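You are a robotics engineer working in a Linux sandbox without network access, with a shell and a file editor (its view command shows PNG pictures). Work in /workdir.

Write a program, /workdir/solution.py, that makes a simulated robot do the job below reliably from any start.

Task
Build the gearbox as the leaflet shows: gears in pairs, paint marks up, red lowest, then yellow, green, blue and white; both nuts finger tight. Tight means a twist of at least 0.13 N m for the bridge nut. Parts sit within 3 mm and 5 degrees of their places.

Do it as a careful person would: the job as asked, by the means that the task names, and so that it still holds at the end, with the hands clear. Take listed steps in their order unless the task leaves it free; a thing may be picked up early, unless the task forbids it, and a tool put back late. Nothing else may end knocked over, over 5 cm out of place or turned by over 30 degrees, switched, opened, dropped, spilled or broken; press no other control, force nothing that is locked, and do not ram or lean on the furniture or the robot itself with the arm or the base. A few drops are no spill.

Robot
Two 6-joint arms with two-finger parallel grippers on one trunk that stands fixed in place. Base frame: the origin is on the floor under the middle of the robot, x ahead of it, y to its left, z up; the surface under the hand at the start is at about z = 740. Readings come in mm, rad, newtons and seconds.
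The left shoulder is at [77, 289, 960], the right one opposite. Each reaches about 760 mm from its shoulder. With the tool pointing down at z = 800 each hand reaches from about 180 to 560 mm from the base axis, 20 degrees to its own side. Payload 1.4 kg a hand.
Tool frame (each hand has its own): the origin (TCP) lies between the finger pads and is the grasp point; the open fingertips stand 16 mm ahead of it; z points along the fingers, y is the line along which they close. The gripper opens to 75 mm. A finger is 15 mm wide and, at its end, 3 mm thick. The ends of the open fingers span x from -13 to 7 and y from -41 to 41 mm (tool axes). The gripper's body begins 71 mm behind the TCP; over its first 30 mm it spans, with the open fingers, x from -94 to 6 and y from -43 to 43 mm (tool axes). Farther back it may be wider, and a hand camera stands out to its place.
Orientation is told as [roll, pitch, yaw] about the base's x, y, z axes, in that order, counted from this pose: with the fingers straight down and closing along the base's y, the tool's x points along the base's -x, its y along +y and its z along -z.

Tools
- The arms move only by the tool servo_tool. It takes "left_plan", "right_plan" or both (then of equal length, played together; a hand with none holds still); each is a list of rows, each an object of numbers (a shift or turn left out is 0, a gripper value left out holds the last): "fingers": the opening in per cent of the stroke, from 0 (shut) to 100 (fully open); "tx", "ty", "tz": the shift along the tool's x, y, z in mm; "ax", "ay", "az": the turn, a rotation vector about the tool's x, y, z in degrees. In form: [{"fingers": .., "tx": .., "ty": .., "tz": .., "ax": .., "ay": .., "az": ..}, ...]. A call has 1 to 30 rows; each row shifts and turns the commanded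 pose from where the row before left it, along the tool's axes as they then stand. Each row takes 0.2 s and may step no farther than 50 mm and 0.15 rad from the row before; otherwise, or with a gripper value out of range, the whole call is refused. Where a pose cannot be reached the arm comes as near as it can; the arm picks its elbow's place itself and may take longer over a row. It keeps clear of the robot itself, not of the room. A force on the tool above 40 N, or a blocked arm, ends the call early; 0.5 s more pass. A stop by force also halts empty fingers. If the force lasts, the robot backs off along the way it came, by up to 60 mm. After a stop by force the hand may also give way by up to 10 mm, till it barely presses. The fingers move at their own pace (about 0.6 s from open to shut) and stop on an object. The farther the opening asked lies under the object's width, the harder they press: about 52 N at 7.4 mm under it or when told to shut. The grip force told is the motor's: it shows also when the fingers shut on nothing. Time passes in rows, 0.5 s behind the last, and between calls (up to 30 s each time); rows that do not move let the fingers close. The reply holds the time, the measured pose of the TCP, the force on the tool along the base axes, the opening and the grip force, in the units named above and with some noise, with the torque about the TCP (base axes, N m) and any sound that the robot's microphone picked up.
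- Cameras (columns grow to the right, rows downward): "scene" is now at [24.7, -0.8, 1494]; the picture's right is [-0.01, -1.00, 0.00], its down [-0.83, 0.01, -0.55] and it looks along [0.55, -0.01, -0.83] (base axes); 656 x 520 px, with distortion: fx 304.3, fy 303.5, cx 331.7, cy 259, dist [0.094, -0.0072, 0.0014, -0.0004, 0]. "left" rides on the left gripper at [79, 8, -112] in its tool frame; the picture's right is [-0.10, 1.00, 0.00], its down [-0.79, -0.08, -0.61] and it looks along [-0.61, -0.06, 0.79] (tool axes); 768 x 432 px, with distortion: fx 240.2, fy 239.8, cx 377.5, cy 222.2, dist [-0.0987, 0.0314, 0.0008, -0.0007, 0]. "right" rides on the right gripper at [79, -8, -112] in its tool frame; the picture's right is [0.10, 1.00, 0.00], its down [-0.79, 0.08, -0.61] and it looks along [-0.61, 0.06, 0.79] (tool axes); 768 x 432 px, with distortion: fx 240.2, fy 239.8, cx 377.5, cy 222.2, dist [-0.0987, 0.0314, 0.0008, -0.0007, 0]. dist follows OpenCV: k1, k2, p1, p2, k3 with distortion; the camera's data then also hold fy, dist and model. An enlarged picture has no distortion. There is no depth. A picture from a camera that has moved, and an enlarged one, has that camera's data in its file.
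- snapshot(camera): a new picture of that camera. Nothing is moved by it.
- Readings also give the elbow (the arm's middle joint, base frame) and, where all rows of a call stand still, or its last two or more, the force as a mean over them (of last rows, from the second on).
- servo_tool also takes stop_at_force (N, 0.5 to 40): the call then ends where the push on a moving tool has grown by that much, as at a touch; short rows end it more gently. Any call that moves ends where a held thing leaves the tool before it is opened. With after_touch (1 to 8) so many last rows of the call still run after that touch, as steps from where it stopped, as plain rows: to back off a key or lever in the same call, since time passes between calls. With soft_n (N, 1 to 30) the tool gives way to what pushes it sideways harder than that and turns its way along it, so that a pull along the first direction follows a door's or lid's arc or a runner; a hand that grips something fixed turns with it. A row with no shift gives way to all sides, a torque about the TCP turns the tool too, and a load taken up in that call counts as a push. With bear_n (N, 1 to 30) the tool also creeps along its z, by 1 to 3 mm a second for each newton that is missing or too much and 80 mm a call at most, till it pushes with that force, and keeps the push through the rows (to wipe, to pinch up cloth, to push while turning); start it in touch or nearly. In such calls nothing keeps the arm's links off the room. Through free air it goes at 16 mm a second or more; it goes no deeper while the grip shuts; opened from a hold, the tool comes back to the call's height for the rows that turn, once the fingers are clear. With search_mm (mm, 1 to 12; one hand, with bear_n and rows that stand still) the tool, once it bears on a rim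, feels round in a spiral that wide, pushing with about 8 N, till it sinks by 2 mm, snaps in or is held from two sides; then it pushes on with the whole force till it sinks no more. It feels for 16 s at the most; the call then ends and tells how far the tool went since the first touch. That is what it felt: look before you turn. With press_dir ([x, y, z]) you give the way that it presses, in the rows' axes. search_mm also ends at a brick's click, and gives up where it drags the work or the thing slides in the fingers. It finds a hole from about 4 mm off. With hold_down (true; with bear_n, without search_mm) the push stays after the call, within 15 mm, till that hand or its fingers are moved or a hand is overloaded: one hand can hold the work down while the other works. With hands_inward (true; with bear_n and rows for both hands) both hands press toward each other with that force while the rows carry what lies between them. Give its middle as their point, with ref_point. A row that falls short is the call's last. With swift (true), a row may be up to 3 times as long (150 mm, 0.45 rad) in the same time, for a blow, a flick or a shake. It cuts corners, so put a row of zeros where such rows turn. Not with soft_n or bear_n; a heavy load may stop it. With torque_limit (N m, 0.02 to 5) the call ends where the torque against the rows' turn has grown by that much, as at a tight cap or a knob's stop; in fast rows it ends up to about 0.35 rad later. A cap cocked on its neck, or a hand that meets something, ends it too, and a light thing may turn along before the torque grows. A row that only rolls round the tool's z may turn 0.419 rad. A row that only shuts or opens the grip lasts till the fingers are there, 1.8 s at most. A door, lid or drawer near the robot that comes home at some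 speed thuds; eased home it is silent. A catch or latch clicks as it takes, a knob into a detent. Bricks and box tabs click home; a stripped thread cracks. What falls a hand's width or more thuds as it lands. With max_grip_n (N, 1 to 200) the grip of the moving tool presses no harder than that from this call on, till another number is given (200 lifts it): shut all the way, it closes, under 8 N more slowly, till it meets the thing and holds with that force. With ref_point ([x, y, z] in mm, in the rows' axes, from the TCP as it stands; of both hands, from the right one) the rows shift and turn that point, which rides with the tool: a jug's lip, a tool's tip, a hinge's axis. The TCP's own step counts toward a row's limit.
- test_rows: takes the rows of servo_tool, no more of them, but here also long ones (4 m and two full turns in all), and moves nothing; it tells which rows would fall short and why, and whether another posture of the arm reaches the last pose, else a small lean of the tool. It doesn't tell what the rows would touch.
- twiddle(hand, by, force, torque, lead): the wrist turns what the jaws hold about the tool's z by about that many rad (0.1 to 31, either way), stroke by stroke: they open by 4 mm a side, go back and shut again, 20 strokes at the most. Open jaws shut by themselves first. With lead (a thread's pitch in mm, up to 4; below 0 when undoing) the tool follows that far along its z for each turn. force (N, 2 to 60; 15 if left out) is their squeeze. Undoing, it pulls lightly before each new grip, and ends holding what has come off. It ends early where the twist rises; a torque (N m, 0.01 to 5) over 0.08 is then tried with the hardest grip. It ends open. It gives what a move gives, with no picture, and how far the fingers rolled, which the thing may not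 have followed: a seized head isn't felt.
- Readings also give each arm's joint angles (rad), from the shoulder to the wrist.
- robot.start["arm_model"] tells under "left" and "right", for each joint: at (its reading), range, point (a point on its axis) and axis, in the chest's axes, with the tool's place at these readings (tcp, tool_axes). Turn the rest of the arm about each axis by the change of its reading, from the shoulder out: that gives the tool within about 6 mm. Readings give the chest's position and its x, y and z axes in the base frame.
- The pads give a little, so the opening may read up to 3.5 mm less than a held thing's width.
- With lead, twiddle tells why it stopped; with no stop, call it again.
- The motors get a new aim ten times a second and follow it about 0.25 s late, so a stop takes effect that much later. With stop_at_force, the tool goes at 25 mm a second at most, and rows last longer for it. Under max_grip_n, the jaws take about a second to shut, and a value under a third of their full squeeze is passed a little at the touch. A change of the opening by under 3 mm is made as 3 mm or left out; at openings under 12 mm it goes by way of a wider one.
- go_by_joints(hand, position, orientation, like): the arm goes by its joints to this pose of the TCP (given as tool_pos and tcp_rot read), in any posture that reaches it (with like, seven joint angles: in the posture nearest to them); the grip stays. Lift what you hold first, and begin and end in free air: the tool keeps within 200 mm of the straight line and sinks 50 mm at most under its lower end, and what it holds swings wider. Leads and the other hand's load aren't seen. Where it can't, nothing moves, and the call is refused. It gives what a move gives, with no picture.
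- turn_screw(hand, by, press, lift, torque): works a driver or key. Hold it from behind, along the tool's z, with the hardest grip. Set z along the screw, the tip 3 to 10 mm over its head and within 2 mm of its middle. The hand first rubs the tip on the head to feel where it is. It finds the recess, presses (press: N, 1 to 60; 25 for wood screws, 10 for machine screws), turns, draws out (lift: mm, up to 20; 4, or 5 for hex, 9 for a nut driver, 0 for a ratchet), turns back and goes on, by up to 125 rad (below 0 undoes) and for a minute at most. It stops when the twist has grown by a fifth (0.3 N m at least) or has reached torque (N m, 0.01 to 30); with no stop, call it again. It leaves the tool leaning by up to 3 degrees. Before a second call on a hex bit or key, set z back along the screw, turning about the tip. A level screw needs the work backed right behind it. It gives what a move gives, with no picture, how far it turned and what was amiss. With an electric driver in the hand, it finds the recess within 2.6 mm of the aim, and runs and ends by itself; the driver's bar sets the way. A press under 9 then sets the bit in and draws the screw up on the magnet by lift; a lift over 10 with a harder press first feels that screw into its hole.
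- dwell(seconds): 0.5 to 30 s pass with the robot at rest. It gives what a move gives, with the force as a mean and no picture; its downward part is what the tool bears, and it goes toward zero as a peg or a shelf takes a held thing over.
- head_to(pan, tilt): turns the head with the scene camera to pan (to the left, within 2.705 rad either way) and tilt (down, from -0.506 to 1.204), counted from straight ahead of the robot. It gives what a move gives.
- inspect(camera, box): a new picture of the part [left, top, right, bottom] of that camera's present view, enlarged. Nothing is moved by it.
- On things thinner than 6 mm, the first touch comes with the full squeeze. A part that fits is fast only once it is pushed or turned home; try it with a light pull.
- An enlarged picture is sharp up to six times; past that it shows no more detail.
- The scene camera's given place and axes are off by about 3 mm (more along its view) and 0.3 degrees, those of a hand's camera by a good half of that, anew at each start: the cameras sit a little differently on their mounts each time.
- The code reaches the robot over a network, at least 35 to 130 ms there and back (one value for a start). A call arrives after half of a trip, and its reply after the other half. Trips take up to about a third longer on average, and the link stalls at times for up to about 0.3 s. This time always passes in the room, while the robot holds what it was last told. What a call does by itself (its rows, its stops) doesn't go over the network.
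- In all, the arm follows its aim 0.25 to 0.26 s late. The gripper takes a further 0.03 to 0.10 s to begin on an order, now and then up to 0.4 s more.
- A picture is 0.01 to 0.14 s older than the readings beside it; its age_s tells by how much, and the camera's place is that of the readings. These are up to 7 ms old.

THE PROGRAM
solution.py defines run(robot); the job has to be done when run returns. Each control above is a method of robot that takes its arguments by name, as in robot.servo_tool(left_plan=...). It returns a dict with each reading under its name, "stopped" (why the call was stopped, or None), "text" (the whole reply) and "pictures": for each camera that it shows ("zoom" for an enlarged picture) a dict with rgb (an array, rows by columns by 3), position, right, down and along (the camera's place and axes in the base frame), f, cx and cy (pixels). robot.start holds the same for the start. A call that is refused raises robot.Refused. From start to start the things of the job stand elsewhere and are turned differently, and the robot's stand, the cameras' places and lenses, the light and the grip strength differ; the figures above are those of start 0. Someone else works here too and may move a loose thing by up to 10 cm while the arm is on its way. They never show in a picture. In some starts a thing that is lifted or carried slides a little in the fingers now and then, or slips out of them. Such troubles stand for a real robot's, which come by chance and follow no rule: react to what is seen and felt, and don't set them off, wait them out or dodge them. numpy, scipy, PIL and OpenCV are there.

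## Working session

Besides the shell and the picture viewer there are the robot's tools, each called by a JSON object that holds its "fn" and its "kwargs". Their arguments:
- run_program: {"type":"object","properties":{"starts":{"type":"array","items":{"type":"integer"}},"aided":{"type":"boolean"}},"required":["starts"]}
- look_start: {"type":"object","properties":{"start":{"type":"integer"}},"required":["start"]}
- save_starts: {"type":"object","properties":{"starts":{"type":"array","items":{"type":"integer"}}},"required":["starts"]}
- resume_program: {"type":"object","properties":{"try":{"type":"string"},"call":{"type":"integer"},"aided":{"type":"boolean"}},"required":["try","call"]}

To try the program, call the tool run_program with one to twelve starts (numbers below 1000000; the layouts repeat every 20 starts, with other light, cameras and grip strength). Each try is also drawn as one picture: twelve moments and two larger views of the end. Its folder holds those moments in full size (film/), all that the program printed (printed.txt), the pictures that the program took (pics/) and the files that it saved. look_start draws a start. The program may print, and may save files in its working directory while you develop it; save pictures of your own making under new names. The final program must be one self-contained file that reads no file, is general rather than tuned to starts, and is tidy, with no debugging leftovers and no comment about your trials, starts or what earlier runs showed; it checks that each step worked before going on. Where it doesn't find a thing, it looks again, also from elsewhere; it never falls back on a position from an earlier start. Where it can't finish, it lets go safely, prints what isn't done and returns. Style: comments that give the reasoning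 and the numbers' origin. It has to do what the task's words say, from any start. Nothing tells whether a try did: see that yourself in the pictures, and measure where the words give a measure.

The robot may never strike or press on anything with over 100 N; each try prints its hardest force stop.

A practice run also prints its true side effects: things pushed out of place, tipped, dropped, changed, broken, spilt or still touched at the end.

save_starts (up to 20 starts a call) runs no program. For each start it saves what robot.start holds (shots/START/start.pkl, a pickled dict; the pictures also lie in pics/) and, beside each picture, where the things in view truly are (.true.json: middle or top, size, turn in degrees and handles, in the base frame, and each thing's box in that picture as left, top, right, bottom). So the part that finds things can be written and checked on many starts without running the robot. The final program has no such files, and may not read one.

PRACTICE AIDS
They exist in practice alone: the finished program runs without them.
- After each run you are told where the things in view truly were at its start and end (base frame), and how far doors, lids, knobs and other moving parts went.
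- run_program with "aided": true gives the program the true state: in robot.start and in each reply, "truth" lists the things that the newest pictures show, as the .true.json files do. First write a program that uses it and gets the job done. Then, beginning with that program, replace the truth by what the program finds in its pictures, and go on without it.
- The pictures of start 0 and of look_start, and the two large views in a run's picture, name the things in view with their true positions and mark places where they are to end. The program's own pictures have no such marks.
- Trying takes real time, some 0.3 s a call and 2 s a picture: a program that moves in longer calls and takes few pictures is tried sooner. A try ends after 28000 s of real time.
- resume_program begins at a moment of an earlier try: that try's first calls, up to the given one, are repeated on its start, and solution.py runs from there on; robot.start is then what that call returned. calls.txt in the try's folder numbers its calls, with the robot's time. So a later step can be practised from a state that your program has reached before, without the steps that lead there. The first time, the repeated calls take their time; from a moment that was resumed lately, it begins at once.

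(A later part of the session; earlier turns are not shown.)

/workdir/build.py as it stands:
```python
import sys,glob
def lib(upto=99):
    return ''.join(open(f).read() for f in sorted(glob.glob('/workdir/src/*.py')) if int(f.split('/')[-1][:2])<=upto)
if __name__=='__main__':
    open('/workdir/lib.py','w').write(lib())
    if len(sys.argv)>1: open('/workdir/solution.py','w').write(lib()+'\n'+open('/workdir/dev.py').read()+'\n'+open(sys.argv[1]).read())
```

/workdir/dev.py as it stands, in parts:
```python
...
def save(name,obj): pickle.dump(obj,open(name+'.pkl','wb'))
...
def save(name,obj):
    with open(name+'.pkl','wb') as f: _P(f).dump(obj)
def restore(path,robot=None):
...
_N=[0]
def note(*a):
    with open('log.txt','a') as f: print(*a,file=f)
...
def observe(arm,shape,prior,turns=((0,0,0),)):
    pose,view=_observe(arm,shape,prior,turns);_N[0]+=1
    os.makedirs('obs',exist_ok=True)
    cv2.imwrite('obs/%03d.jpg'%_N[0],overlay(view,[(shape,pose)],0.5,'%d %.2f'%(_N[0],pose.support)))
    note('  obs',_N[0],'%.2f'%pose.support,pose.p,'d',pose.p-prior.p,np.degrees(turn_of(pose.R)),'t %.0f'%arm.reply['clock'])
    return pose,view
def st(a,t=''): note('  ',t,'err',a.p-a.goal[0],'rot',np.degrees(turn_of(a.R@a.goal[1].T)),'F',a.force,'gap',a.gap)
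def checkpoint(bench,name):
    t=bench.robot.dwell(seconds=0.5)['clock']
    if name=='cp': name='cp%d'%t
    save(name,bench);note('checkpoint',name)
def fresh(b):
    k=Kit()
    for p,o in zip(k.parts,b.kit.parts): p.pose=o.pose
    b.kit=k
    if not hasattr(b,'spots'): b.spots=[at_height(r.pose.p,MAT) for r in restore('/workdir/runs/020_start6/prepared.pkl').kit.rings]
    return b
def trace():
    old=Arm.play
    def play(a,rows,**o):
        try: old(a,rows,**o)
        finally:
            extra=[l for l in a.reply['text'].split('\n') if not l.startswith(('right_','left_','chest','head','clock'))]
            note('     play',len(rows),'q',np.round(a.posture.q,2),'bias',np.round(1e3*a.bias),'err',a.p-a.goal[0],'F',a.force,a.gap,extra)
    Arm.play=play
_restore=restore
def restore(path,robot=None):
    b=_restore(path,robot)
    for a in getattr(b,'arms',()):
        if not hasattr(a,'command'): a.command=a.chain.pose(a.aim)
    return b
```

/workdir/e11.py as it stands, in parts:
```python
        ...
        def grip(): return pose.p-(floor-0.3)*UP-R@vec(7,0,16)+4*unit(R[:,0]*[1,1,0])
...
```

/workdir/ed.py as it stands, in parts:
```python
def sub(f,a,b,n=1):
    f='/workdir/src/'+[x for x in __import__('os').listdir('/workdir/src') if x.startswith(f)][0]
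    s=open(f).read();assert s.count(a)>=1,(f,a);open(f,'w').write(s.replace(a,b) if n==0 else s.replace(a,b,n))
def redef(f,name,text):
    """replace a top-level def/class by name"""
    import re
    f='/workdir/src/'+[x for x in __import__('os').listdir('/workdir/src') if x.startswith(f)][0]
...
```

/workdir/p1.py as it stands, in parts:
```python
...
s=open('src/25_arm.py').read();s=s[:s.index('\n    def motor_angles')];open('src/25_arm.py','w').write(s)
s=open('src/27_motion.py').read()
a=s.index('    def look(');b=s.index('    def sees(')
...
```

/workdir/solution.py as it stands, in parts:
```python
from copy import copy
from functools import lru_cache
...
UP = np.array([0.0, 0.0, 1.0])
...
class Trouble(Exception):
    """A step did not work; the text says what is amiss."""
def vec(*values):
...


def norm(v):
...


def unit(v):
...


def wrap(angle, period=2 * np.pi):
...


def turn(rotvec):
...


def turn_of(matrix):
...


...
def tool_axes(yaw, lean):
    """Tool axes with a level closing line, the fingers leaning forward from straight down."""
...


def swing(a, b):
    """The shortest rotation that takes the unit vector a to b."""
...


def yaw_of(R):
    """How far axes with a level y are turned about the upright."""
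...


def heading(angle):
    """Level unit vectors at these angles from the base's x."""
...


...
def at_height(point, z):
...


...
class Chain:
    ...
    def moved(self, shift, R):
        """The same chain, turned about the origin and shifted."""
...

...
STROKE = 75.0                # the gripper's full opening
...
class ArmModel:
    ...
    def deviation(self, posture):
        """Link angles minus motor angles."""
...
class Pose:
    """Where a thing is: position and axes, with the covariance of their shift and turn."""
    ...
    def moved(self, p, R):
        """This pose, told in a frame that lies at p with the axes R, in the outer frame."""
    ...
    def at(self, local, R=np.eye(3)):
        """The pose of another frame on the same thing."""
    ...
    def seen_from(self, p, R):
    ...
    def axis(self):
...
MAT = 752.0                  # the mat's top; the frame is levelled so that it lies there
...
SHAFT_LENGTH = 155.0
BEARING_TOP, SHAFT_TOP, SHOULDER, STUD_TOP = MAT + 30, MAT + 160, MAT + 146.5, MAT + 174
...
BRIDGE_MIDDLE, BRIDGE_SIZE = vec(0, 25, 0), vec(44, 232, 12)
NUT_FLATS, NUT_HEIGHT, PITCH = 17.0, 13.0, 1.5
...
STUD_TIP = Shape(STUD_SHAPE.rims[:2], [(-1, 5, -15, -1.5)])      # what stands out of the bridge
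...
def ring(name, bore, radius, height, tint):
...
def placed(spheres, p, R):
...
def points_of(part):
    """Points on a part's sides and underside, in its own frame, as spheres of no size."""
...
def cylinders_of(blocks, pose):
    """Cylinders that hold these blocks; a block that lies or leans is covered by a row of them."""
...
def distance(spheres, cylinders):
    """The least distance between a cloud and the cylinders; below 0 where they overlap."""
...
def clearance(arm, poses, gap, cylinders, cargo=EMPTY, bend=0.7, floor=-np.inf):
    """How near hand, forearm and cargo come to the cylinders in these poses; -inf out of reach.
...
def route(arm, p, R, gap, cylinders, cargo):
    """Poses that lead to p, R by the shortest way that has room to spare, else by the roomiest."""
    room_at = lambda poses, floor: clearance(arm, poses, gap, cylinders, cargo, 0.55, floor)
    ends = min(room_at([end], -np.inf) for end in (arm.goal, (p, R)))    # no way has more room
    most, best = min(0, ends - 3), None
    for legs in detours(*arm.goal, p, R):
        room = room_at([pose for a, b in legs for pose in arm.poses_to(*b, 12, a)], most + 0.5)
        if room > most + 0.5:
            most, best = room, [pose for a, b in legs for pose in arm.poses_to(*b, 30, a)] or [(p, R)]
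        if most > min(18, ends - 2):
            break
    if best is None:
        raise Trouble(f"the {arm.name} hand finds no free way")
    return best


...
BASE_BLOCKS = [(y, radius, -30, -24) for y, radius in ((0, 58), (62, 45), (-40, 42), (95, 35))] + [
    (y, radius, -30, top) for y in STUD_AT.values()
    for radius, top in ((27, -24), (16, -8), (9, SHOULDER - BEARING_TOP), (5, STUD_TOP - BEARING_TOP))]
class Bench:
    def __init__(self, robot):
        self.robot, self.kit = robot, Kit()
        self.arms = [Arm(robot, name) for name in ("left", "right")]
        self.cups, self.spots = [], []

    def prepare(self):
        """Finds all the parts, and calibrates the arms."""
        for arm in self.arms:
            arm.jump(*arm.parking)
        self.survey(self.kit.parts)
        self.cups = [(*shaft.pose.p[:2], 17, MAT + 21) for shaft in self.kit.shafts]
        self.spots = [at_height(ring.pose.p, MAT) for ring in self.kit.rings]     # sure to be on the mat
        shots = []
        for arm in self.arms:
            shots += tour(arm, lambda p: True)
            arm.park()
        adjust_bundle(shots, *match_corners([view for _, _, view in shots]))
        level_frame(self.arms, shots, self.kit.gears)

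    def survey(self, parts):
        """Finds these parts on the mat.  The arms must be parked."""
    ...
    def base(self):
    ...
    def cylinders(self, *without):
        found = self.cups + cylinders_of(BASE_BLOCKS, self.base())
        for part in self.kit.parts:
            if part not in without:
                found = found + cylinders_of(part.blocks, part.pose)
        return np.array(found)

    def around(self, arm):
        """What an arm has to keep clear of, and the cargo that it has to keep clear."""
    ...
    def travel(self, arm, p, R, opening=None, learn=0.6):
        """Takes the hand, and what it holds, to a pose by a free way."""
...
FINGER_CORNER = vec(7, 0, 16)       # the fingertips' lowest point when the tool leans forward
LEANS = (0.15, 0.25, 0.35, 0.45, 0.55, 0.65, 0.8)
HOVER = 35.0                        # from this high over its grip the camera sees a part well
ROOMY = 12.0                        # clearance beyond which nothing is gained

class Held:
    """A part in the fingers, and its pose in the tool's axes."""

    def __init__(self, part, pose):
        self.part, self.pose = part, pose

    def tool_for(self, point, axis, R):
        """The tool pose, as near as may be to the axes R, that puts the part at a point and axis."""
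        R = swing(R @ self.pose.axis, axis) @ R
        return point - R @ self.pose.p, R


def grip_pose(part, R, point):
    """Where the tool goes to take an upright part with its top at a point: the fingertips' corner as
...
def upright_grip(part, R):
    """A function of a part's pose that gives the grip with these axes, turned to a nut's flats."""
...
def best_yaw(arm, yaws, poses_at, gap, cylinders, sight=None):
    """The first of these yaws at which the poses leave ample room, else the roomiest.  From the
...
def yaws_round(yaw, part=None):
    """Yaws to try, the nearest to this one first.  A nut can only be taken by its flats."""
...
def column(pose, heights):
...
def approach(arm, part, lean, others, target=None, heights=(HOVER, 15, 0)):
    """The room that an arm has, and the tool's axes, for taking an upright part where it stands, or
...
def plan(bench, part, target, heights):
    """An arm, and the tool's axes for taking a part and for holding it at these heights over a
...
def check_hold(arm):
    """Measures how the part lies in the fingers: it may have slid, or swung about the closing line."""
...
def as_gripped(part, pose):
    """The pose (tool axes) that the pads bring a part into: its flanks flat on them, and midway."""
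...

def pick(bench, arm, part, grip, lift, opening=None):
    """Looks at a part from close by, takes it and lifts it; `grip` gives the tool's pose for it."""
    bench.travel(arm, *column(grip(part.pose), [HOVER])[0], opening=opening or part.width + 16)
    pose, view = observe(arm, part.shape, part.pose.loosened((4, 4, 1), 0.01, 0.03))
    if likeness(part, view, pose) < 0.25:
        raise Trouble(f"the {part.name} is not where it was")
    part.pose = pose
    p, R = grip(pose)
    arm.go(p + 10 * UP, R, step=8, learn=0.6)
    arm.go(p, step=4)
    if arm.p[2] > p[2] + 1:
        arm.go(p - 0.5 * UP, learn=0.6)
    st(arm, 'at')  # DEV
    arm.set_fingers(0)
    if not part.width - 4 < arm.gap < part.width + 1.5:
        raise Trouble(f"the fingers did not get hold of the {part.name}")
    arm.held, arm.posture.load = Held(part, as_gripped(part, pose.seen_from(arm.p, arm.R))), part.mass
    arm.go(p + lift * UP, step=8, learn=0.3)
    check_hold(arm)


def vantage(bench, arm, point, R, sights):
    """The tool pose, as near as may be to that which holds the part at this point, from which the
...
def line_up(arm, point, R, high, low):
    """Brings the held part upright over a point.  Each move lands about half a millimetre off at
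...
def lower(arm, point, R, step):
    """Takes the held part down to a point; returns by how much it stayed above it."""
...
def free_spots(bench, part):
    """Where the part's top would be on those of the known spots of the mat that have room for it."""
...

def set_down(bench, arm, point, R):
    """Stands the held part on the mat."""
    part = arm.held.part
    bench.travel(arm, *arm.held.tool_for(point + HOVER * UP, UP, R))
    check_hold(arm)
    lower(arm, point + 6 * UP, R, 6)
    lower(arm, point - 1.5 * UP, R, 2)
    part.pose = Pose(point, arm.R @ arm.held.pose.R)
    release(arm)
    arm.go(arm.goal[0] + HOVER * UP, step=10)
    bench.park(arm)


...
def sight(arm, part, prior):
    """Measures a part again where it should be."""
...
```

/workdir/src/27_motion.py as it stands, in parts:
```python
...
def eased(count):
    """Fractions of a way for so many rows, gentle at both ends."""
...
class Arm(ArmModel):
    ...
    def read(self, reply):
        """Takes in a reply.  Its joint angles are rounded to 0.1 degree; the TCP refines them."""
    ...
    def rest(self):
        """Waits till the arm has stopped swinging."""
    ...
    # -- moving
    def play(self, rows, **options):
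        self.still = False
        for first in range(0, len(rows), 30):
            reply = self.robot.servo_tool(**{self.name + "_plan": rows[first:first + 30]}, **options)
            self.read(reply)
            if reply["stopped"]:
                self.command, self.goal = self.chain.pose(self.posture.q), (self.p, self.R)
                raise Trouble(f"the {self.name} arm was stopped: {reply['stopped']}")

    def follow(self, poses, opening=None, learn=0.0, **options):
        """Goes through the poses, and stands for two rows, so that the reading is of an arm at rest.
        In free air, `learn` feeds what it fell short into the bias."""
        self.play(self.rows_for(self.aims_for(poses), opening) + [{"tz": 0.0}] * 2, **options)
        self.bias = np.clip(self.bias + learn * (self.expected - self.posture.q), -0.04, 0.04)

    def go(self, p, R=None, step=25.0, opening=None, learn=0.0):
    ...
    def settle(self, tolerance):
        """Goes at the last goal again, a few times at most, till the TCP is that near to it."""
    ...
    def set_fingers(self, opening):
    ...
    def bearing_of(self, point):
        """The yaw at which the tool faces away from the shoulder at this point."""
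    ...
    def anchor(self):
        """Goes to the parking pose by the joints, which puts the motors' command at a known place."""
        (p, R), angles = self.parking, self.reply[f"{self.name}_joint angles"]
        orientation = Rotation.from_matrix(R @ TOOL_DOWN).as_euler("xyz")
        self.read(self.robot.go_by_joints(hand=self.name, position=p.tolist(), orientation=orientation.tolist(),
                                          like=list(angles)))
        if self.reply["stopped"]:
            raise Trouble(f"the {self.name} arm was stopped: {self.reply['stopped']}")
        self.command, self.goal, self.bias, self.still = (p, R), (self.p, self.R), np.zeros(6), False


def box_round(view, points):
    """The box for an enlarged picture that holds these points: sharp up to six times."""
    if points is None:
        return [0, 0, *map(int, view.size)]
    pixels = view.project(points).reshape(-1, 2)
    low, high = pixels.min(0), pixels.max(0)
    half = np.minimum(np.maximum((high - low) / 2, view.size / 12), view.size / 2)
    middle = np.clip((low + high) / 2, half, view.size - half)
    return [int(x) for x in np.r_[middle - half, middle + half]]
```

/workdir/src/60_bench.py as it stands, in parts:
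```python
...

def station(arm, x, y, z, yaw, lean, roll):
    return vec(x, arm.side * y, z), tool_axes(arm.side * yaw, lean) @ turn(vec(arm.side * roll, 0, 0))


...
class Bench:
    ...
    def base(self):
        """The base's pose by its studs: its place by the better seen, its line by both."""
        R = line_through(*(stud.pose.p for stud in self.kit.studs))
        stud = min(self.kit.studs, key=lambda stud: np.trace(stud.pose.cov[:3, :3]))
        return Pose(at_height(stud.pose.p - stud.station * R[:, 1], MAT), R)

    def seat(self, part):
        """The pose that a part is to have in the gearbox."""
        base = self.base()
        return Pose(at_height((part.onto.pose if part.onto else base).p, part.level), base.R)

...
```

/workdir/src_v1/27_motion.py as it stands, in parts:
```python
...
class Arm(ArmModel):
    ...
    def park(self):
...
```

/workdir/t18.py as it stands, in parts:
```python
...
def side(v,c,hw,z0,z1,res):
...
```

```bash
cd /workdir && cat > p2.py <<'E'
from ed import *
sub('10','from copy import copy','from contextlib import suppress\nfrom copy import copy')
sub('60','station(arm','mirrored(arm',0)
sub('60','''        self.arms = [Arm(robot, name) for name in ("left", "right")]
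        self.cups, self.spots, self.calibrated = [], [], False''','''        self.arms, self.cups, self.spots, self.calibrated = [], [], [], False''')
sub('60','''        for arm in self.arms:
            arm.anchor()
        self.survey()''','''        self.arms = [Arm(self.robot, name) for name in ("left", "right")]
        for arm in self.arms:
            arm.anchor()
        self.survey()''')
sub('60','''        return Pose(at_height(stud.pose.p - stud.station * R[:, 1], MAT), R)''','''        return Pose(stud.pose.p - R @ vec(0, stud.station, stud.height), R)''')
sub('60','''        return Pose(at_height((part.onto.pose if part.onto else base).p, part.level), base.R)''','''        below, level = (part.onto.pose.p, part.onto.level) if part.onto else (base.p, MAT)
        return Pose(below + (part.level - level) * UP, base.R)''')
sub('60','''        found = self.cups + cylinders_of(BASE_BLOCKS, self.base())
''','''        found = [(0, 0, 1000, MAT - 15), *self.cups]         # the table, told low: the fingers may come near it
        if self.kit.studs[0].pose:
            found += cylinders_of(BASE_BLOCKS, self.base())
''')
sub('60','found = found + cylinders_of(part.blocks, part.pose)','found += cylinders_of(part.blocks, part.pose)')
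# arm calls
s=open('src/27_motion.py').read()
a=s.index('    def play(');b=s.index('    def follow(')
s=s[:a]+'''    def call(self, tool, **arguments):
        """Runs one of the robot's moves.  One that is cut short leaves the command where the arm is."""
        self.still = False
        try:
            self.read(tool(**arguments))
            why = self.reply["stopped"]
        except self.robot.Refused as refusal:
            why = str(refusal)
        if why:
            self.command, self.goal = self.chain.pose(self.posture.q), (self.p, self.R)
            raise Trouble(f"the {self.name} arm was stopped: {why}")

    def play(self, rows, **options):
        for first in range(0, len(rows), 30):
            self.call(self.robot.servo_tool, **{self.name + "_plan": rows[first:first + 30]}, **options)

'''+s[b:]
a=s.index('        self.read(self.robot.go_by_joints');b=s.index('\n\ndef box_round')
s=s[:a]+'''        self.call(self.robot.go_by_joints, hand=self.name, position=p.tolist(), orientation=orientation.tolist(),
                  like=list(angles))
        self.command, self.goal, self.bias = (p, R), (self.p, self.R), np.zeros(6)
'''+s[b:]
open('src/27_motion.py','w').write(s)

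sub('55','''    room_at = lambda poses, floor: clearance(arm, poses, gap, cylinders, cargo, 0.55, floor)''',
'''    bend = min(0.55, (arm.posture.q + arm.deviation(arm.posture))[2] - 0.15)     # it may begin stretched
    room_at = lambda poses, floor: clearance(arm, poses, gap, cylinders, cargo, bend, floor)''')

redef('65','Held','''
class Held:
    """A part in the fingers, its pose in the tool's axes, and these axes as they were when it was taken."""

    def __init__(self, part, pose, taken):
        self.part, self.pose, self.taken = part, pose, taken

    def tool_for(self, point, R):
        """The tool pose, as near as may be to the axes R, that has the part upright at a point."""
        R = swing(R @ self.pose.axis, UP) @ R
        return point - R @ self.pose.p, R
''')
redef('65','pick','''
def pick(bench, arm, part, grip, lift, opening=None):
    """Looks at a part from close by, takes it and lifts it; `grip` gives the tool's pose for it."""
    opening = opening or part.width + 16
    bench.travel(arm, *column(grip(part.pose), [HOVER])[0], opening=opening)
    p, R = grip(sight(arm, part, Pose(part.pose.p, part.pose.R, (5, 5, 1), 0.012, 0.04)))
    if clearance(arm, column((p, R), (10, 0)), opening, bench.cylinders(part), bend=0.55) < -4:
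        raise Trouble(f"the hand has no room to take the {part.name} where it now stands")
    arm.go(p + 10 * UP, R, step=8, learn=0.6)
    arm.go(p, step=4)
    if arm.p[2] > p[2] + 1:
        arm.go(p - 0.5 * UP, learn=0.6)
    st(arm, 'at')  # DEV
    arm.set_fingers(0)
    if not part.width - 4 < arm.gap < part.width + 1.5:
        raise Trouble(f"the fingers did not get hold of the {part.name}")
    arm.held, arm.posture.load = Held(part, as_gripped(part, part.pose.seen_from(arm.p, arm.R)), R), part.mass
    arm.go(p + lift * UP, step=8, learn=0.3)
    check_hold(arm)
''')
redef('65','feel','''
def feel(arm, radius):
    """Takes a part that bears on a rim round a spiral, so that it finds its way in."""
    (p, R), t = arm.goal, np.linspace(0, 1, 24)
    arm.follow([(p + offset, R) for offset in (*(radius * np.sqrt(t)[:, None] * heading(6 * np.pi * t)), 0)])
    st(arm, 'feel')  # DEV
''')
redef('65','release','''
def release(arm, rise):
    """Opens the fingers a little, and takes the hand up and away."""
    part, arm.held, arm.posture.load = arm.held.part, None, 0.0
    arm.set_fingers(part.width + 10)
    arm.go(*arm.goal)
    arm.go(arm.goal[0] + rise * UP, step=12)
''')
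redef('65','set_down','''
def set_down(bench, arm, point, R):
    """Stands the held part on the mat, or a shaft in its cup."""
    part = arm.held.part
    bench.travel(arm, *arm.held.tool_for(point + HOVER * UP, R))
    lower(arm, point + 6 * UP, R, 6)
    if lower(arm, point - 1.5 * UP, R, 2) > 10:
        feel(arm, 5)
    part.pose = Pose(point, turn(yaw_of(arm.R @ arm.held.pose.R) * UP))
    release(arm, HOVER)
''')
import re
for f in ('65_handling','70_steps','75_nuts'):
    s=open(f'src/{f}.py').read()
    s=re.sub(r'(tool_for\([^\n]*?), UP, (R|axes\(\))\)',r'\1, \2)',s)
    open(f'src/{f}.py','w').write(s)
E
python3 p2.py
cat > src/70_steps.py <<'E'


# ------------------------------------------------------------------------------------------------
# The leaflet's steps.  Each returns the arm that did it, with its hand just over the part.
# ------------------------------------------------------------------------------------------------
def sight_fixed(arm, part, shape=None):
    """Measures a part of the gearbox anew: the base is loose, and each arm errs in its own way."""
    return sight(arm, part, Pose(at_height(part.pose.p, part.level), shift=(3.5, 3.5, 1), tilt=0.008), shape)


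def halo(point, radius):
    return point + radius * heading(np.arange(8) * np.pi / 4)


def nudges(R):
    """Offsets for repeated tries: a camera errs most along its line of sight."""
    return np.outer((0, 0, 2, -2, 3.5), unit(R[:, 0] * [1, 1, 0]))


def set_shaft(bench, shaft):
    """Stands a shaft in its bearing, 25 mm deep."""
    over = lambda height: shaft.onto.pose.p + (SHAFT_LENGTH + height) * UP
    arm, R_pick, R = plan(bench, shaft, over(0), (35, 0, -26))
    pick(bench, arm, shaft, upright_grip(shaft, R_pick), lift=45)
    for nudge in nudges(R):
        bench.travel(arm, *arm.held.tool_for(over(38), R))
        sight(arm, shaft.onto, Pose(at_height(shaft.onto.pose.p, BEARING_TOP), shift=(4, 4, 0.5), tilt=0.005))
        check_hold(arm)
        line_up(arm, over(0) + nudge, R, 12, 5)
        if lower(arm, over(-13) + nudge, R, 3) < 8:
            break
        arm.go(*arm.held.tool_for(over(38), R), step=8)
        check_hold(arm)
    else:
        raise Trouble(f"the {shaft.name} does not enter its bearing")
    lower(arm, over(-25), R, 4)
    release(arm, 50)
    return arm


def thread_ring(bench, ring):
    """Puts a collar, gear or sleeve onto its shaft."""
    shaft = ring.onto
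    # Heights of the ring's top over the shaft's: where it clears the studs, and where it is let go
    # to slide the rest of the way, since the gripper's body would come down on the shafts and posts.
    high, low = ring.height + 22, max(ring.level + 1 - SHAFT_TOP, -50)
    arm, R_pick, R = plan(bench, ring, shaft.pose.p, (high, 0, low))
    pick(bench, arm, ring, upright_grip(ring, R_pick), lift=25)
    for nudge in nudges(R):
        bench.travel(arm, *vantage(bench, arm, shaft.pose.p + high * UP, R, halo(shaft.pose.p, shaft.bore + 4)))
        top = sight_fixed(arm, shaft).p
        check_hold(arm)
        arm.go(*arm.held.tool_for(top + (high - 4) * UP, R), step=15, learn=0.6)
        line_up(arm, top + nudge, R, ring.height + 11, ring.height + 4)
        if lower(arm, top + nudge + max(low, ring.height - 18) * UP, R, 3) < 11:
            break
        arm.go(*arm.held.tool_for(top + high * UP, R), step=8)
    else:
        raise Trouble(f"the {ring.name} does not go onto its shaft")
    lower(arm, top + low * UP, R, 8)
    release(arm, ring.height + 12 - low)
    return arm


def bar_grip(pose, way, lean, skew=0.0):
    """Where the tool goes to take the bridge across its middle, facing its small bush (way 1) or
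    its large one (-1).  The jaws turn it into line with a hand that comes askew."""
    x, y, _ = way * pose.R[:, 1]
    R = tool_axes(np.arctan2(y, x) + skew, lean)
    return pose.point(BRIDGE_MIDDLE - 10.7 * UP) - R @ FINGER_CORNER, R


def skew_opening(skew):
    """The pads touch the bridge over 18 mm; 5 mm are left free on each side."""
    return (BRIDGE_SIZE[0] + 18 * abs(np.sin(skew))) / np.cos(skew) + 10


def plan_bridge(bench, seat):
    """An arm and a grip that reach both the bridge and its seat, with as little skew as will do."""
    bridge, options = bench.kit.bridge, []
    others = bench.cylinders(bridge)
    for arm, lean in product(bench.arms, (0.55, 0.65, 0.75)):
        # The hand comes from its own side; the wrist cannot turn it round.
        way = 1 if arm.side * seat.R[1, 1] < 0 else -1
        if clearance(arm, column(bar_grip(seat, way, lean), (50, 0)), 54, others) < 0:
            continue
        for skew in np.arange(-0.45, 0.46, 0.075):
            turned = bridge.pose.at(BRIDGE_MIDDLE)
            turned.R = turn(skew * UP) @ turned.R
            room = min(ROOMY, distance(placed(points_of(bridge), turned.point(-BRIDGE_MIDDLE), turned.R), others),
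                       clearance(arm, column(bar_grip(bridge.pose, way, lean, skew), (HOVER, 15, 0)),
                                 skew_opening(skew), others))
            options.append((room - 20 * abs(skew) - 3 * lean, room, arm, way, lean, skew))
    if not options or max(option[1] for option in options) < 0:
        raise Trouble("no hand has room and reach for the bridge")
    note('plan', max(options, key=lambda option: option[0]))  # DEV
    return max((option for option in options if option[1] >= 0), key=lambda option: option[0])[2:]


def lower_bridge(arm, seat, height):
    """Sends the bridge to this height over its seat; returns at what height its higher end is seen."""
    lower(arm, seat.p + height * UP, seat.R @ arm.held.pose.R.T, 3)
    check_hold(arm)
    leads = arm.held.part.leads
    note('height', (arm.held.pose.moved(arm.p, arm.R).point(leads) - seat.point(leads))[:, 2])  # DEV
    return np.max((arm.held.pose.moved(arm.p, arm.R).point(leads) - seat.point(leads))[:, 2])


def set_bridge(bench, bridge):
    """Lays the bridge over the studs and shafts."""
    seat, rise = bench.seat(bridge), STUD_TOP - SHOULDER
    arm, way, lean, skew = plan_bridge(bench, seat)
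    pick(bench, arm, bridge, lambda pose: bar_grip(pose, way, lean, skew), 35, skew_opening(skew))
    axes = lambda: seat.R @ arm.held.pose.R.T
    for _ in range(4):
        tips = np.vstack([halo(stud.pose.p, 10) for stud in bench.kit.studs])
        bench.travel(arm, *vantage(bench, arm, seat.p + (rise + 18) * UP, axes(), tips))
        for stud in bench.kit.studs:
            sight_fixed(arm, stud)
        note('studs apart', norm(bench.kit.studs[0].pose.p - bench.kit.studs[1].pose.p))  # DEV
        seat = bench.seat(bridge)
        check_hold(arm)
        arm.go(*arm.held.tool_for(seat.p + (rise + 16) * UP, axes()), step=15, learn=0.6)
        line_up(arm, seat.p, axes(), rise + 11, rise + 4)
        # It has to pass the studs' tips freely.  The shafts may lean and bind in the bushes; the soft
        # arm pushes with some 0.3 N for each mm that it is sent under the seat.
        if lower_bridge(arm, seat, rise - 9) < rise - 4 and any(
                lower_bridge(arm, seat, height) < 2.5 for height in (-3, -15, -28)):
            break
        arm.go(*arm.held.tool_for(seat.p + (rise + 18) * UP, axes()), step=5)
    else:
        raise Trouble("the bridge does not go onto its seat")
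    arm.go(*arm.held.tool_for(seat.p, axes()), step=5)
    release(arm, HOVER)
    return arm
E
cat > src/75_nuts.py <<'E'


# ------------------------------------------------------------------------------------------------
# The nuts.  At the studs' height the wrist cannot point straight down, which twiddle would need, so
# the leaning hand swings round the stud, a third of a turn at a time.
# ------------------------------------------------------------------------------------------------
SWING = 2 * np.pi / 3 + 0.1      # with a little to spare, so that each stroke finds a pair of flats
NUT_TRAVEL = 9.0                 # from where the threads meet to the bridge
# Stops on torque count what lies beyond the joints' friction.  0.13 N m is asked; the jaws would be
# wedged open by the nut's corners at about 0.6.
TOUCH_TORQUE, TIGHT_TORQUE = 0.15, 0.35


def plan_strokes(bench, nut):
    """An arm, the least lean at which it can swing round a stud, and the yaw where a swing begins."""
    others, yaws = bench.cylinders(nut), np.arange(-2.2, 2.21, 0.1)
    span = int(np.ceil(SWING / 0.1)) + 3
    for lean, arm in product(LEANS, bench.arms):
        free = [clearance(arm, column(grip_pose(nut, tool_axes(yaw, lean), nut.onto.pose.p), (25, -3)),
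                          nut.width + 10, others) > 2 for yaw in yaws]
        middles = yaws[np.convolve(free, np.ones(span), "same") == span]
        if len(middles):
            note('plan', arm.name, lean, np.degrees(middles[[0, -1]]))  # DEV
            return arm, lean, np.median(middles) + SWING / 2
    raise Trouble("no hand can swing round the stud")


def pass_over(bench, nut, taker, lean):
    """Has the other hand bring a nut to a spot where the taker reaches it."""
    others = bench.cylinders(nut)
    for point in sorted(free_spots(bench, nut), key=lambda point: abs(point[1])):
        if approach(taker, nut, lean, others, point)[0] > 6:
            arm, R_pick, R = plan(bench, nut, point, (HOVER, 0))
            pick(bench, arm, nut, upright_grip(nut, R_pick), lift=25)
            set_down(bench, arm, point, R)
            return bench.park(arm)
    raise Trouble(f"there is no spot to pass the {nut.name} over")


def start_nut(bench, nut):
    """Puts a nut on the tip of its stud, which goes 6 mm into it before the threads meet."""
    stud, (arm, lean, yaw) = nut.onto, plan_strokes(bench, nut)
    if approach(arm, nut, lean, bench.cylinders(nut))[0] < 0:
        pass_over(bench, nut, arm, lean)
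    room, R_pick = approach(arm, nut, lean, bench.cylinders(nut))
    if room < 0:
        raise Trouble(f"the {arm.name} hand has no room to take the {nut.name}")
    pick(bench, arm, nut, upright_grip(nut, R_pick), lift=25)
    R = tool_axes(yaw - 0.1, lean)
    for nudge in nudges(R) / 2:
        bench.travel(arm, *vantage(bench, arm, stud.pose.p + 25 * UP, R, halo(stud.pose.p, 8)))
        top = sight_fixed(arm, stud, STUD_TIP).p
        check_hold(arm)
        arm.go(*arm.held.tool_for(top + 25 * UP, R), step=15, learn=0.6)
        line_up(arm, top + nudge + NUT_HEIGHT * UP, R, 9, 3)
        if lower(arm, top + nudge + 4 * UP, R, 2) > 4.5:
            feel(arm, 2)
        check_hold(arm)
        pose = arm.held.pose.moved(arm.p, arm.R)
        note('nut on', pose.p - top, np.degrees(turn_of(pose.R)))  # DEV
        if pose.p[2] < top[2] + NUT_HEIGHT - 4 and pose.axis[2] > np.cos(0.1):
            break
        arm.go(*arm.held.tool_for(top + 25 * UP, R), step=5)
    else:
        raise Trouble(f"the {nut.name} does not go onto its stud")
    release(arm, 20)
    return arm


def stroke(arm, nut, lean, last, torque, pace):
    """Turns the gripped nut clockwise to this yaw of the hand, at `pace` rad a row, bearing down a
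    little.  Returns how far the hand got, and whether the torque stopped it."""
    first = yaw_of(arm.goal[1])
    count = min(int((first - last) / pace) + 1, 24)          # one call: each has its own zero torque
    turns = min(first - last, count * pace) * np.arange(1, count + 1) / count
    stopped = False
    try:
        arm.follow([grip_pose(nut, tool_axes(first - angle, lean), nut.pose.p - (1 + PITCH * angle / (2 * np.pi)) * UP)
                    for angle in turns], torque_limit=torque)
    except Trouble as trouble:
        stopped = "torque" in str(trouble)
    angle = first - yaw_of(arm.R)
    nut.pose = Pose(nut.pose.p - PITCH * angle / (2 * np.pi) * UP, turn(-angle * UP) @ nut.pose.R)
    note('stroke %.0f' % np.degrees(angle), arm.torque, arm.gap, arm.reply['stopped'])  # DEV
    return angle, stopped


def regrip(arm, nut, lean, yaw):
    """Swings the open hand back round a nut on its stud to this yaw, and takes it by the next flats."""
    def swing_back():
        first, last = yaw_of(arm.goal[1]), yaw - (yaw - yaw_of(nut.pose.R)) % nut.shape.period
        arm.follow([grip_pose(nut, tool_axes(first + t * (last - first), lean), nut.pose.p)
                    for t in eased(int(abs(last - first) / 0.12) + 1)], learn=0.5)

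    swing_back()
    p, _ = grip_pose(nut, arm.goal[1], sight(arm, nut, Pose(nut.pose.p, nut.pose.R, 1.5, 0.03, 0.1)).p)
    if abs(wrap(yaw_of(nut.pose.R) - yaw_of(arm.R), nut.shape.period)) > 0.12:
        swing_back()
    else:
        arm.goal = p, arm.goal[1]
    arm.settle(2)
    arm.set_fingers(0)
    if not nut.width - 4 < arm.gap < nut.width + 3:
        raise Trouble(f"the fingers did not get hold of the {nut.name}")


def tighten(bench, nut):
    """Screws a nut down its stud, and tightens it."""
    arm, lean, yaw = plan_strokes(bench, nut)
    R = tool_axes(yaw - 0.5, lean)
    bench.travel(arm, *grip_pose(nut, R, nut.pose.p + 20 * UP), opening=nut.width + 10)
    arm.go(*grip_pose(nut, R, sight(arm, nut, Pose(nut.pose.p, nut.pose.R, 2.5, 0.02, 0.1)).p), step=5, learn=0.6)
    # The way down takes 18 strokes.  Once the nut has touched, slow strokes tighten it, till one is
    # stopped by the torque after hardly more than the pads' and the wrist's give.
    seat, touched = bench.seat(nut).p[2], False
    for _ in range(36):
        regrip(arm, nut, lean, yaw)
        note('nut', nut.pose.p - nut.onto.pose.p, np.degrees(turn_of(nut.pose.R)))  # DEV
        slow = touched and nut.pose.p[2] < seat + 3
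        angle, stopped = stroke(arm, nut, lean, yaw - SWING, *((TIGHT_TORQUE, 0.03) if slow else (TOUCH_TORQUE, 0.1)))
        arm.set_fingers(nut.width + 10)
        if slow and stopped and angle < 0.6:
            break
        touched = slow or stopped
    else:
        raise Trouble(f"the {nut.name} does not get tight")
    arm.go(arm.goal[0] + HOVER * UP, step=10)
    bench.park(arm)
E
cat > src/90_job.py <<'E'


# ------------------------------------------------------------------------------------------------
# The job, with its checks, and what is done when a step goes wrong.
# ------------------------------------------------------------------------------------------------
ATTEMPTS = 6


def check_place(bench, arm, part):
    """Makes sure by sight that a part sits in its place; a nut may be anywhere on the thread."""
    part.pose, is_nut = bench.seat(part), part in bench.kit.nuts
    play, spins = (NUT_TRAVEL / 2, np.arange(-2, 4) * np.pi / 18) if is_nut else (0.0, [0.0])
    prior = Pose(part.pose.p + play * UP, part.pose.R, (2, 2, 1.5 + play / 2), 0.015, 0.5 if is_nut else 0.02)
    pose = sight(arm, part, prior, part.seated, np.outer(spins, UP))
    note('seated', pose.p - bench.seat(part).p, np.degrees(turn_of(pose.R)))  # DEV
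    if abs(pose.p[2] - prior.p[2]) > 3 + play:
        raise Trouble(f"the {part.name} does not sit down in its place")
    part.placed = True


def build(bench, part):
    kit = bench.kit
    if not part.placed:
        bench.survey()
        if not part.pose:
            raise Trouble(f"the {part.name} is not to be found")
        put = (set_shaft if part in kit.shafts else thread_ring if part in kit.rings
               else start_nut if part in kit.nuts else set_bridge)
        arm = put(bench, part)
        check_place(bench, arm, part)
        bench.park(arm)
    if part in kit.nuts:
        tighten(bench, part)


def withdraw(bench, arm):
    """Gets a hand out of the work, and what it still holds back to where it was taken."""
    arm.rest()
    arm.goal = arm.p, arm.R
    if arm.held and arm.gap < arm.held.part.width - 4:
        arm.held, arm.posture.load = None, 0.0
    if not arm.held:
        if norm(arm.p - arm.parking[0]) < 40:
            return arm.anchor()
        arm.set_fingers(arm.gap + 10)
    # Straight up till all is clear; toward the shoulder as well where the arm is too short for that.
    ways = (arm.p + up * UP - back * heading(arm.bearing_of(arm.p)) for back in (0, 25) for up in range(25, 151, 25))
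    arm.go(next((p for p in ways if clearance(arm, [(p, arm.R)], arm.gap, *bench.around(arm), bend=0.4) > 8),
                arm.p + 25 * UP), step=8)
    if arm.held:
        set_down(bench, arm, arm.held.part.pose.p, arm.held.taken)
    bench.park(arm)


def overlook(bench, point):
    """Takes the nearer hand over a point of the gearbox, and returns its arm."""
    point = at_height(point, STUD_TOP + HOVER)
    arm = min(bench.arms, key=lambda arm: norm(arm.parking[0] - point))
    for lean in LEANS:
        room, yaw = best_yaw(arm, yaws_round(arm.bearing_of(point)), lambda yaw: [(point, tool_axes(yaw, lean))],
                             STROKE, bench.cylinders(), at_height(point, BEARING_TOP))
        if room > 6:
            bench.travel(arm, point, tool_axes(yaw, lean), opening=STROKE)
            return arm
    raise Trouble("no hand can look at the gearbox")


def recover(bench, part):
    """Clears the hands away after a trouble.  A part that was lost near its place may have got there."""
    place = bench.seat(part).point(part.middle) if bench.calibrated else None
    arrived = bench.calibrated and any(norm((arm.p - place)[:2]) < 80 for arm in bench.arms)
    for arm in bench.arms:
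        withdraw(bench, arm)
    if arrived or bench.calibrated and not part.pose:
        part.placed, arm = False, overlook(bench, place)
        try:
            check_place(bench, arm, part)
        except Trouble:
            part.pose = None
        bench.park(arm)


def let_go(bench, arm):
    """Leaves the work for good.  What cannot be put back is lowered till it rests on something."""
    with suppress(Trouble):
        withdraw(bench, arm)
    if arm.held:
        with suppress(Trouble):
            while arm.p[2] < arm.goal[0][2] + 6 and arm.goal[0][2] > MAT:
                arm.go(arm.goal[0] - 8 * UP, step=4)
        with suppress(Trouble):
            release(arm, HOVER)


def run(robot):
    work(Bench(robot))


def work(bench, first=0):
    for index, part in enumerate(bench.kit.order):
        if index < first: continue  # DEV
        for attempt in range(ATTEMPTS):
            note('==', index, part.name, '%.0f' % time.process_time())  # DEV
            checkpoint(bench, 'cp')  # DEV
            try:
                if attempt:
                    recover(bench, part)
                if not bench.calibrated:
                    bench.prepare()
                build(bench, part)
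                break
            except Trouble as trouble:
                note('TROUBLE', trouble, [(arm.p, arm.gap) for arm in bench.arms], part.pose and part.pose.p)  # DEV
                print(f"{part.name}: {trouble}"[:110])
        else:
            for arm in bench.arms:
                let_go(bench, arm)
            print("Not done:", ", ".join(part.name for part in bench.kit.order[index:]))
            return
    print("The gearbox is built, and both nuts are tight.")
E
cat > e0.py <<'E'
E
python3 - <<'E'
s=open('/workdir/dev.py').read()
s=s[:s.index('def fresh(b)')]+s[s.index('def trace()'):s.index('_restore=restore')]
s=s.replace("""    note('  obs',_N[0]""","""    if os.path.exists('/workdir/KEEP'): save('obs/%03d'%_N[0],(shape,prior,turns,view,pose))
    note('  obs',_N[0]""")
s+='''
def carry_on(robot,path,first,trouble=False):
    b=restore(path,robot)
    for a in b.arms: a.read(robot.start)
    if trouble: recover(b,b.kit.order[first])
    work(b,first)
'''
open('/workdir/dev.py','w').write(s)
E
python3 build.py e0.py && python3 -m pyflakes solution.py 2>/dev/null | head; grep -n "UP, R)\|UP, axes" src/6* src/7* | head -20; cat fake.py | head -60
```

```text
src/65_handling.py:189:        arm.go(*arm.held.tool_for(point + height * UP, R), step=8, learn=0.6)
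src/65_handling.py:228:    bench.travel(arm, *arm.held.tool_for(point + HOVER * UP, R))
src/70_steps.py:53:        arm.go(*arm.held.tool_for(top + (high - 4) * UP, R), step=15, learn=0.6)
src/70_steps.py:57:        arm.go(*arm.held.tool_for(top + high * UP, R), step=8)
src/70_steps.py:117:        bench.travel(arm, *vantage(bench, arm, seat.p + (rise + 18) * UP, axes(), tips))
src/70_steps.py:123:        arm.go(*arm.held.tool_for(seat.p + (rise + 16) * UP, axes()), step=15, learn=0.6)
src/70_steps.py:130:        arm.go(*arm.held.tool_for(seat.p + (rise + 18) * UP, axes()), step=5)
src/75_nuts.py:54:        arm.go(*arm.held.tool_for(top + 25 * UP, R), step=15, learn=0.6)
src/75_nuts.py:63:        arm.go(*arm.held.tool_for(top + 25 * UP, R), step=5)
# a robot that goes exactly where it is told and sees everything where it is expected: for trying plans offline
def make_fake(b):
    global observe, likeness
    for a in b.arms:
        def follow(poses,opening=None,learn=0,a=a):
            rows=a.rows_for(a.aims_for(poses));a.moved_to(a.expected);a.p,a.R=poses[-1]
            if opening: a.gap=opening
            ROWS.append(len(rows))
        def fingers(o,a=a): a.gap=o if o else WIDTH[0]-1
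        a.follow=follow;a.set_fingers=fingers
    def observe(arm,shape,prior,turns=None):
        p=copy(prior);p.support=.7;return p,None
    def likeness(part,view,pose): WIDTH[0]=part.width;return 1
ROWS=[];WIDTH=[0]
def note(*a):
    if a[0].split()[0] in('plan','vantage','TROUBLE'): print('  ',*a)
def st(*a): pass
```

{"fn": "run_program", "kwargs": {"starts": [1,2]}}

```text
start 1: the program ran to its end; ended at 1157 s after 793 calls; force stops 0; side effects: none; picture: runs/039_start1/film.png
truly, at the start (base frame, mm): thin gear shaft middle [590.0, 225.0, 829.0], turned -90.0 degrees; small thrust collar middle [360.0, 65.0, 756.0], turned -90.0 degrees; red marked bright gear middle [495.0, 240.0, 761.0], turned -90.0 degrees; yellow marked bright gear middle [375.0, 150.0, 761.0], turned -90.0 degrees; green marked bright gear middle [585.0, 150.0, 761.0], turned -90.0 degrees; blue marked bright gear middle [485.0, 160.0, 761.0], turned -90.0 degrees; white marked bright gear middle [390.0, 250.0, 761.0], turned -90.0 degrees; small shaft sleeve middle [355.0, 0.0, 758.0], turned -90.0 degrees; thick gear shaft middle [590.0, -295.0, 829.0], turned -90.0 degrees; large thrust collar middle [360.0, -125.0, 756.0], turned -90.0 degrees; red marked dark gear middle [375.0, -225.0, 761.0], turned -90.0 degrees; yellow marked dark gear middle [510.0, -355.0, 761.0], turned -90.0 degrees; green marked dark gear middle [490.0, -235.0, 761.0], turned -90.0 degrees; blue marked dark gear middle [395.0, -345.0, 761.0], turned -90.0 degrees; white marked dark gear middle [587.0, -210.0, 761.0], turned -90.0 degrees; large shaft sleeve middle [355.0, -60.0, 758.0], turned -90.0 degrees
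truly, at the end (base frame, mm): thin gear shaft middle [475.0, 8.0, 834.0], turned -117.0 degrees; small thrust collar middle [475.0, 8.0, 786.0], turned -58.0 degrees; red marked bright gear middle [475.0, 8.0, 799.0], turned -89.0 degrees; yellow marked bright gear middle [475.0, 8.0, 818.0], turned -72.0 degrees; green marked bright gear middle [475.0, 7.0, 837.0], turned -80.0 degrees; blue marked bright gear middle [475.0, 8.0, 856.0], turned -80.0 degrees; white marked bright gear middle [447.0, 141.0, 761.0], turned 115.0 degrees; small shaft sleeve middle [355.0, 0.0, 758.0], turned -90.0 degrees; thick gear shaft middle [475.0, -54.0, 834.0], turned -60.0 degrees; large thrust collar middle [475.0, -54.0, 786.0], turned -61.0 degrees; red marked dark gear middle [476.0, -54.0, 799.0], turned -44.0 degrees; yellow marked dark gear middle [475.0, -54.0, 818.0], turned -81.0 degrees; green marked dark gear middle [475.0, -54.0, 837.0], turned -40.0 degrees; blue marked dark gear middle [475.0, -54.0, 856.0], turned -24.0 degrees; white marked dark gear middle [587.0, -210.0, 761.0], turned -90.0 degrees; large shaft sleeve middle [355.0, -60.0, 758.0], turned -90.0 degrees
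white bright gear: the left arm was stopped: stopped in row 10 (left hand): the held thing left the tool; the 
white bright gear: the white bright gear is not to be found
white bright gear: the white bright gear is not to be found
white bright gear: the white bright gear is not to be found
white bright gear: the white bright gear is not to be found
white bright gear: the white bright gear is not to be found
Not done: white bright gear, white dark gear, thin sleeve, thick sleeve, bridge, nut by the thin shaft, nut by the thick shaft

start 2: the program ran to its end; ended at 1978 s after 1072 calls; force stops 0; side effects: none; picture: runs/039_start2/film.png
truly, at the start (base frame, mm): thin gear shaft middle [590.0, 225.0, 829.0], turned -90.0 degrees; small thrust collar middle [360.0, 65.0, 756.0], turned -90.0 degrees; red marked bright gear middle [495.0, 240.0, 761.0], turned -90.0 degrees; yellow marked bright gear middle [375.0, 150.0, 761.0], turned -90.0 degrees; green marked bright gear middle [585.0, 150.0, 761.0], turned -90.0 degrees; blue marked bright gear middle [485.0, 160.0, 761.0], turned -90.0 degrees; white marked bright gear middle [390.0, 250.0, 761.0], turned -90.0 degrees; small shaft sleeve middle [355.0, 0.0, 758.0], turned -90.0 degrees; thick gear shaft middle [590.0, -295.0, 829.0], turned -90.0 degrees; large thrust collar middle [360.0, -125.0, 756.0], turned -90.0 degrees; red marked dark gear middle [375.0, -225.0, 761.0], turned -90.0 degrees; yellow marked dark gear middle [510.0, -355.0, 761.0], turned -90.0 degrees; green marked dark gear middle [490.0, -235.0, 761.0], turned -90.0 degrees; blue marked dark gear middle [395.0, -345.0, 761.0], turned -90.0 degrees; white marked dark gear middle [587.0, -210.0, 761.0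], turned -90.0 degrees; large shaft sleeve middle [355.0, -60.0, 758.0], turned -90.0 degrees
truly, at the end (base frame, mm): thin gear shaft middle [475.0, 7.0, 834.0], turned -117.0 degrees; small thrust collar middle [475.0, 7.0, 786.0], turned -116.0 degrees; red marked bright gear middle [475.0, 8.0, 799.0], turned -89.0 degrees; yellow marked bright gear middle [475.0, 7.0, 818.0], turned -70.0 degrees; green marked bright gear middle [475.0, 7.0, 837.0], turned -66.0 degrees; blue marked bright gear middle [475.0, 7.0, 856.0], turned -79.0 degrees; white marked bright gear middle [475.0, 7.0, 875.0], turned -117.0 degrees; small shaft sleeve middle [475.0, 8.0, 891.0], turned -94.0 degrees; thick gear shaft middle [475.0, -54.0, 834.0], turned -60.0 degrees; large thrust collar middle [475.0, -55.0, 786.0], turned -61.0 degrees; red marked dark gear middle [476.0, -54.0, 799.0], turned -38.0 degrees; yellow marked dark gear middle [475.0, -54.0, 818.0], turned -81.0 degrees; green marked dark gear middle [476.0, -55.0, 837.0], turned -39.0 degrees; blue marked dark gear middle [476.0, -54.0, 856.0], turned -23.0 degrees; white marked dark gear middle [475.0, -54.0, 875.0], turned -41.0 degrees; large shaft sleeve middle [476.0, -54.0, 891.0], turned -56.0 degrees
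red dark gear: the right arm was stopped: stopped in row 7 (right hand): the held thing left the tool; the com
yellow bright gear: the left arm was stopped: stopped in row 5 (left hand): the held thing left the tool; the 
The gearbox is built, and both nuts are tight.
```

```bash
cd /workdir; grep -n -B12 -A14 -m1 TROUBLE runs/039_start1/log.txt | cut -c1-220; grep -A12 TROUBLE runs/039_start2/log.txt | grep -v obs | cut -c1-200; grep '^there' runs/039_start2/log.txt | cut -c1-200
```

```text
293-seated [ 0.66 -0.06  0.05] [ 0.03  0.13 -0.05]
294-== 12 white bright gear 93
295-checkpoint cp807
296-there 0.60 0.50 0.65 0.61 0.79 0.77 0.52 0.56 gone []
297-plan left 7.0 lean 0.45 yaws [-0.13 -0.35]
298-  obs 89 0.67 [397.77 253.21 770.74] d [ 1.56 -3.36 -0.28] [-0.09  0.45  0.  ] t 816
299-   like white bright gear 0.67
300-   at err [-0.34  0.51 -0.55] rot [ 0.17 -0.09  0.05] F [1.4 0.8 2.1] gap 46.1
301-  obs 90 0.41 [396.55 253.16 795.59] d [-0.18 -0.69  0.32] [-0.05  0.65 -0.24] t 823
302-  obs 91 0.42 [398.95 252.96 794.14] d [ 2.12 -0.88 -1.22] [ 0.09  0.15 -0.25] t 823
303-held white bright gear [-1.47 -0.61  2.05] [ 0.11 -0.61 -0.05] gap 29.0
304-vantage [10. 20. 20.]
305:TROUBLE the left arm was stopped: stopped in row 10 (left hand): the held thing left the tool; the commanded pose is now the measured one [(array([443.21, 156.63, 965.17]), 0.0), (array([ 272.82, -451.46, 1000.5 ]), 
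306-== 12 white bright gear 95
307-checkpoint cp828
308-still moving [ 0.96 -0.36  0.96]
309-there 0.58 0.49 0.01 0.62 0.79 0.79 0.51 0.57 gone ['white bright gear']
310-found white bright gear None
311-found white bright gear None
312-found white bright gear None
313-found white bright gear None
314-TROUBLE the white bright gear is not to be found [(array([273.21, 458.12, 999.64]), 75.1), (array([ 273.67, -451.47, 1000.28]), 75.1)] None
315-== 12 white bright gear 101
316-checkpoint cp885
317-still moving [0.16 0.89 0.88]
318-still moving [ 0.47 -0.4   0.43]
319-  obs 92 0.10 [481.7    3.46 886.25] d [-1.7  -7.1   1.89] [ 0.01  0.   -0.05] t 898
TROUBLE the right arm was stopped: stopped in row 7 (right hand): the held thing left the tool; the commanded pose is now the measured one [(array([273.53, 442.41, 997.17]), 39.6), (array([ 408.2 , -1
== 5 red dark gear 64
checkpoint cp472
still moving [ 1.25 -0.66  0.85]
there 0.64 0.48 0.00 0.48 0.59 0.55 0.72 0.59 0.63 0.70 0.79 0.81 0.79 0.52 0.58 gone ['red dark gear']
found red dark gear [ 383.17 -161.65  770.99]
plan right 8.0 lean 0.35 yaws [0.41 1.03]
   like red dark gear 0.47
   at err [-0.08  0.5  -0.04] rot [-0.04  0.08  0.13] F [0.4 0.  1.4] gap 50.7
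held red dark gear [ 0.32 -1.21 -0.01] [ 0.08  0.15 -0.03] gap 34.3
vantage [30. 40. 10.]
--
TROUBLE the left arm was stopped: stopped in row 5 (left hand): the held thing left the tool; the commanded pose is now the measured one [(array([377.  , 146.35, 887.26]), 0.0), (array([ 270.11, -448.
== 6 yellow bright gear 73
checkpoint cp559
still moving [ 1.27 -0.56  1.57]
there 0.63 0.52 0.42 0.59 0.54 0.73 0.58 0.64 0.71 0.79 0.82 0.78 0.53 0.57 gone []
plan left 6.0 lean 0.45 yaws [-0.46 -0.12]
   like yellow bright gear 0.57
   at err [ 0.15  0.54 -0.46] rot [-0.03  0.04  0.03] F [0.  1.1 3.1] gap 46.0
held yellow bright gear [ 0.01  0.95 -0.28] [ 0.02 -0.03 -0.02] gap 28.9
vantage [10.  0. 10.]
there  gone ['thin bearing', 'thick bearing', 'thin shaft', 'thick shaft']
there 0.86 0.86 0.80 0.74 0.72 0.57 0.65 0.51 0.47 0.59 0.49 0.73 0.60 0.64 0.70 0.78 0.82 0.78 0.54 0.53 0.56 gone []
there 0.64 0.86 0.73 0.72 0.57 0.67 0.50 0.49 0.60 0.52 0.73 0.59 0.65 0.71 0.77 0.82 0.79 0.48 0.53 0.58 gone []
there 0.63 0.50 0.72 0.56 0.67 0.50 0.49 0.59 0.54 0.74 0.59 0.64 0.71 0.79 0.81 0.78 0.53 0.56 gone []
there 0.66 0.47 0.58 0.66 0.50 0.48 0.59 0.55 0.74 0.58 0.65 0.71 0.79 0.82 0.78 0.53 0.58 gone []
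there 0.66 0.46 0.66 0.50 0.48 0.59 0.52 0.74 0.59 0.64 0.70 0.79 0.82 0.79 0.51 0.56 gone []
there 0.63 0.48 0.51 0.48 0.59 0.54 0.74 0.59 0.64 0.70 0.79 0.81 0.80 0.53 0.57 gone []
there 0.64 0.48 0.00 0.48 0.59 0.55 0.72 0.59 0.63 0.70 0.79 0.81 0.79 0.52 0.58 gone ['red dark gear']
there 0.63 0.51 0.48 0.59 0.52 0.73 0.58 0.63 0.71 0.78 0.81 0.79 0.53 0.58 gone []
there 0.63 0.52 0.42 0.59 0.54 0.73 0.58 0.64 0.71 0.79 0.82 0.78 0.53 0.57 gone []
there 0.62 0.52 0.60 0.53 0.74 0.58 0.65 0.71 0.79 0.82 0.79 0.53 0.58 gone []
there 0.59 0.52 0.53 0.72 0.59 0.63 0.71 0.79 0.82 0.78 0.54 0.56 gone []
there 0.64 0.51 0.72 0.59 0.64 0.71 0.79 0.81 0.78 0.54 0.57 gone []
there 0.65 0.48 0.58 0.64 0.71 0.78 0.82 0.78 0.55 0.56 gone []
there 0.63 0.49 0.66 0.70 0.79 0.81 0.78 0.54 0.56 gone []
there 0.62 0.47 0.71 0.79 0.81 0.79 0.56 0.56 gone []
there 0.53 0.49 0.79 0.81 0.78 0.55 0.56 gone []
there 0.52 0.49 0.81 0.79 0.54 0.56 gone []
there 0.61 0.47 0.78 0.54 0.57 gone []
there 0.60 0.55 0.54 0.56 gone []
there 0.55 0.51 0.56 0.56 gone []
there 0.53 0.57 0.59 gone []
```

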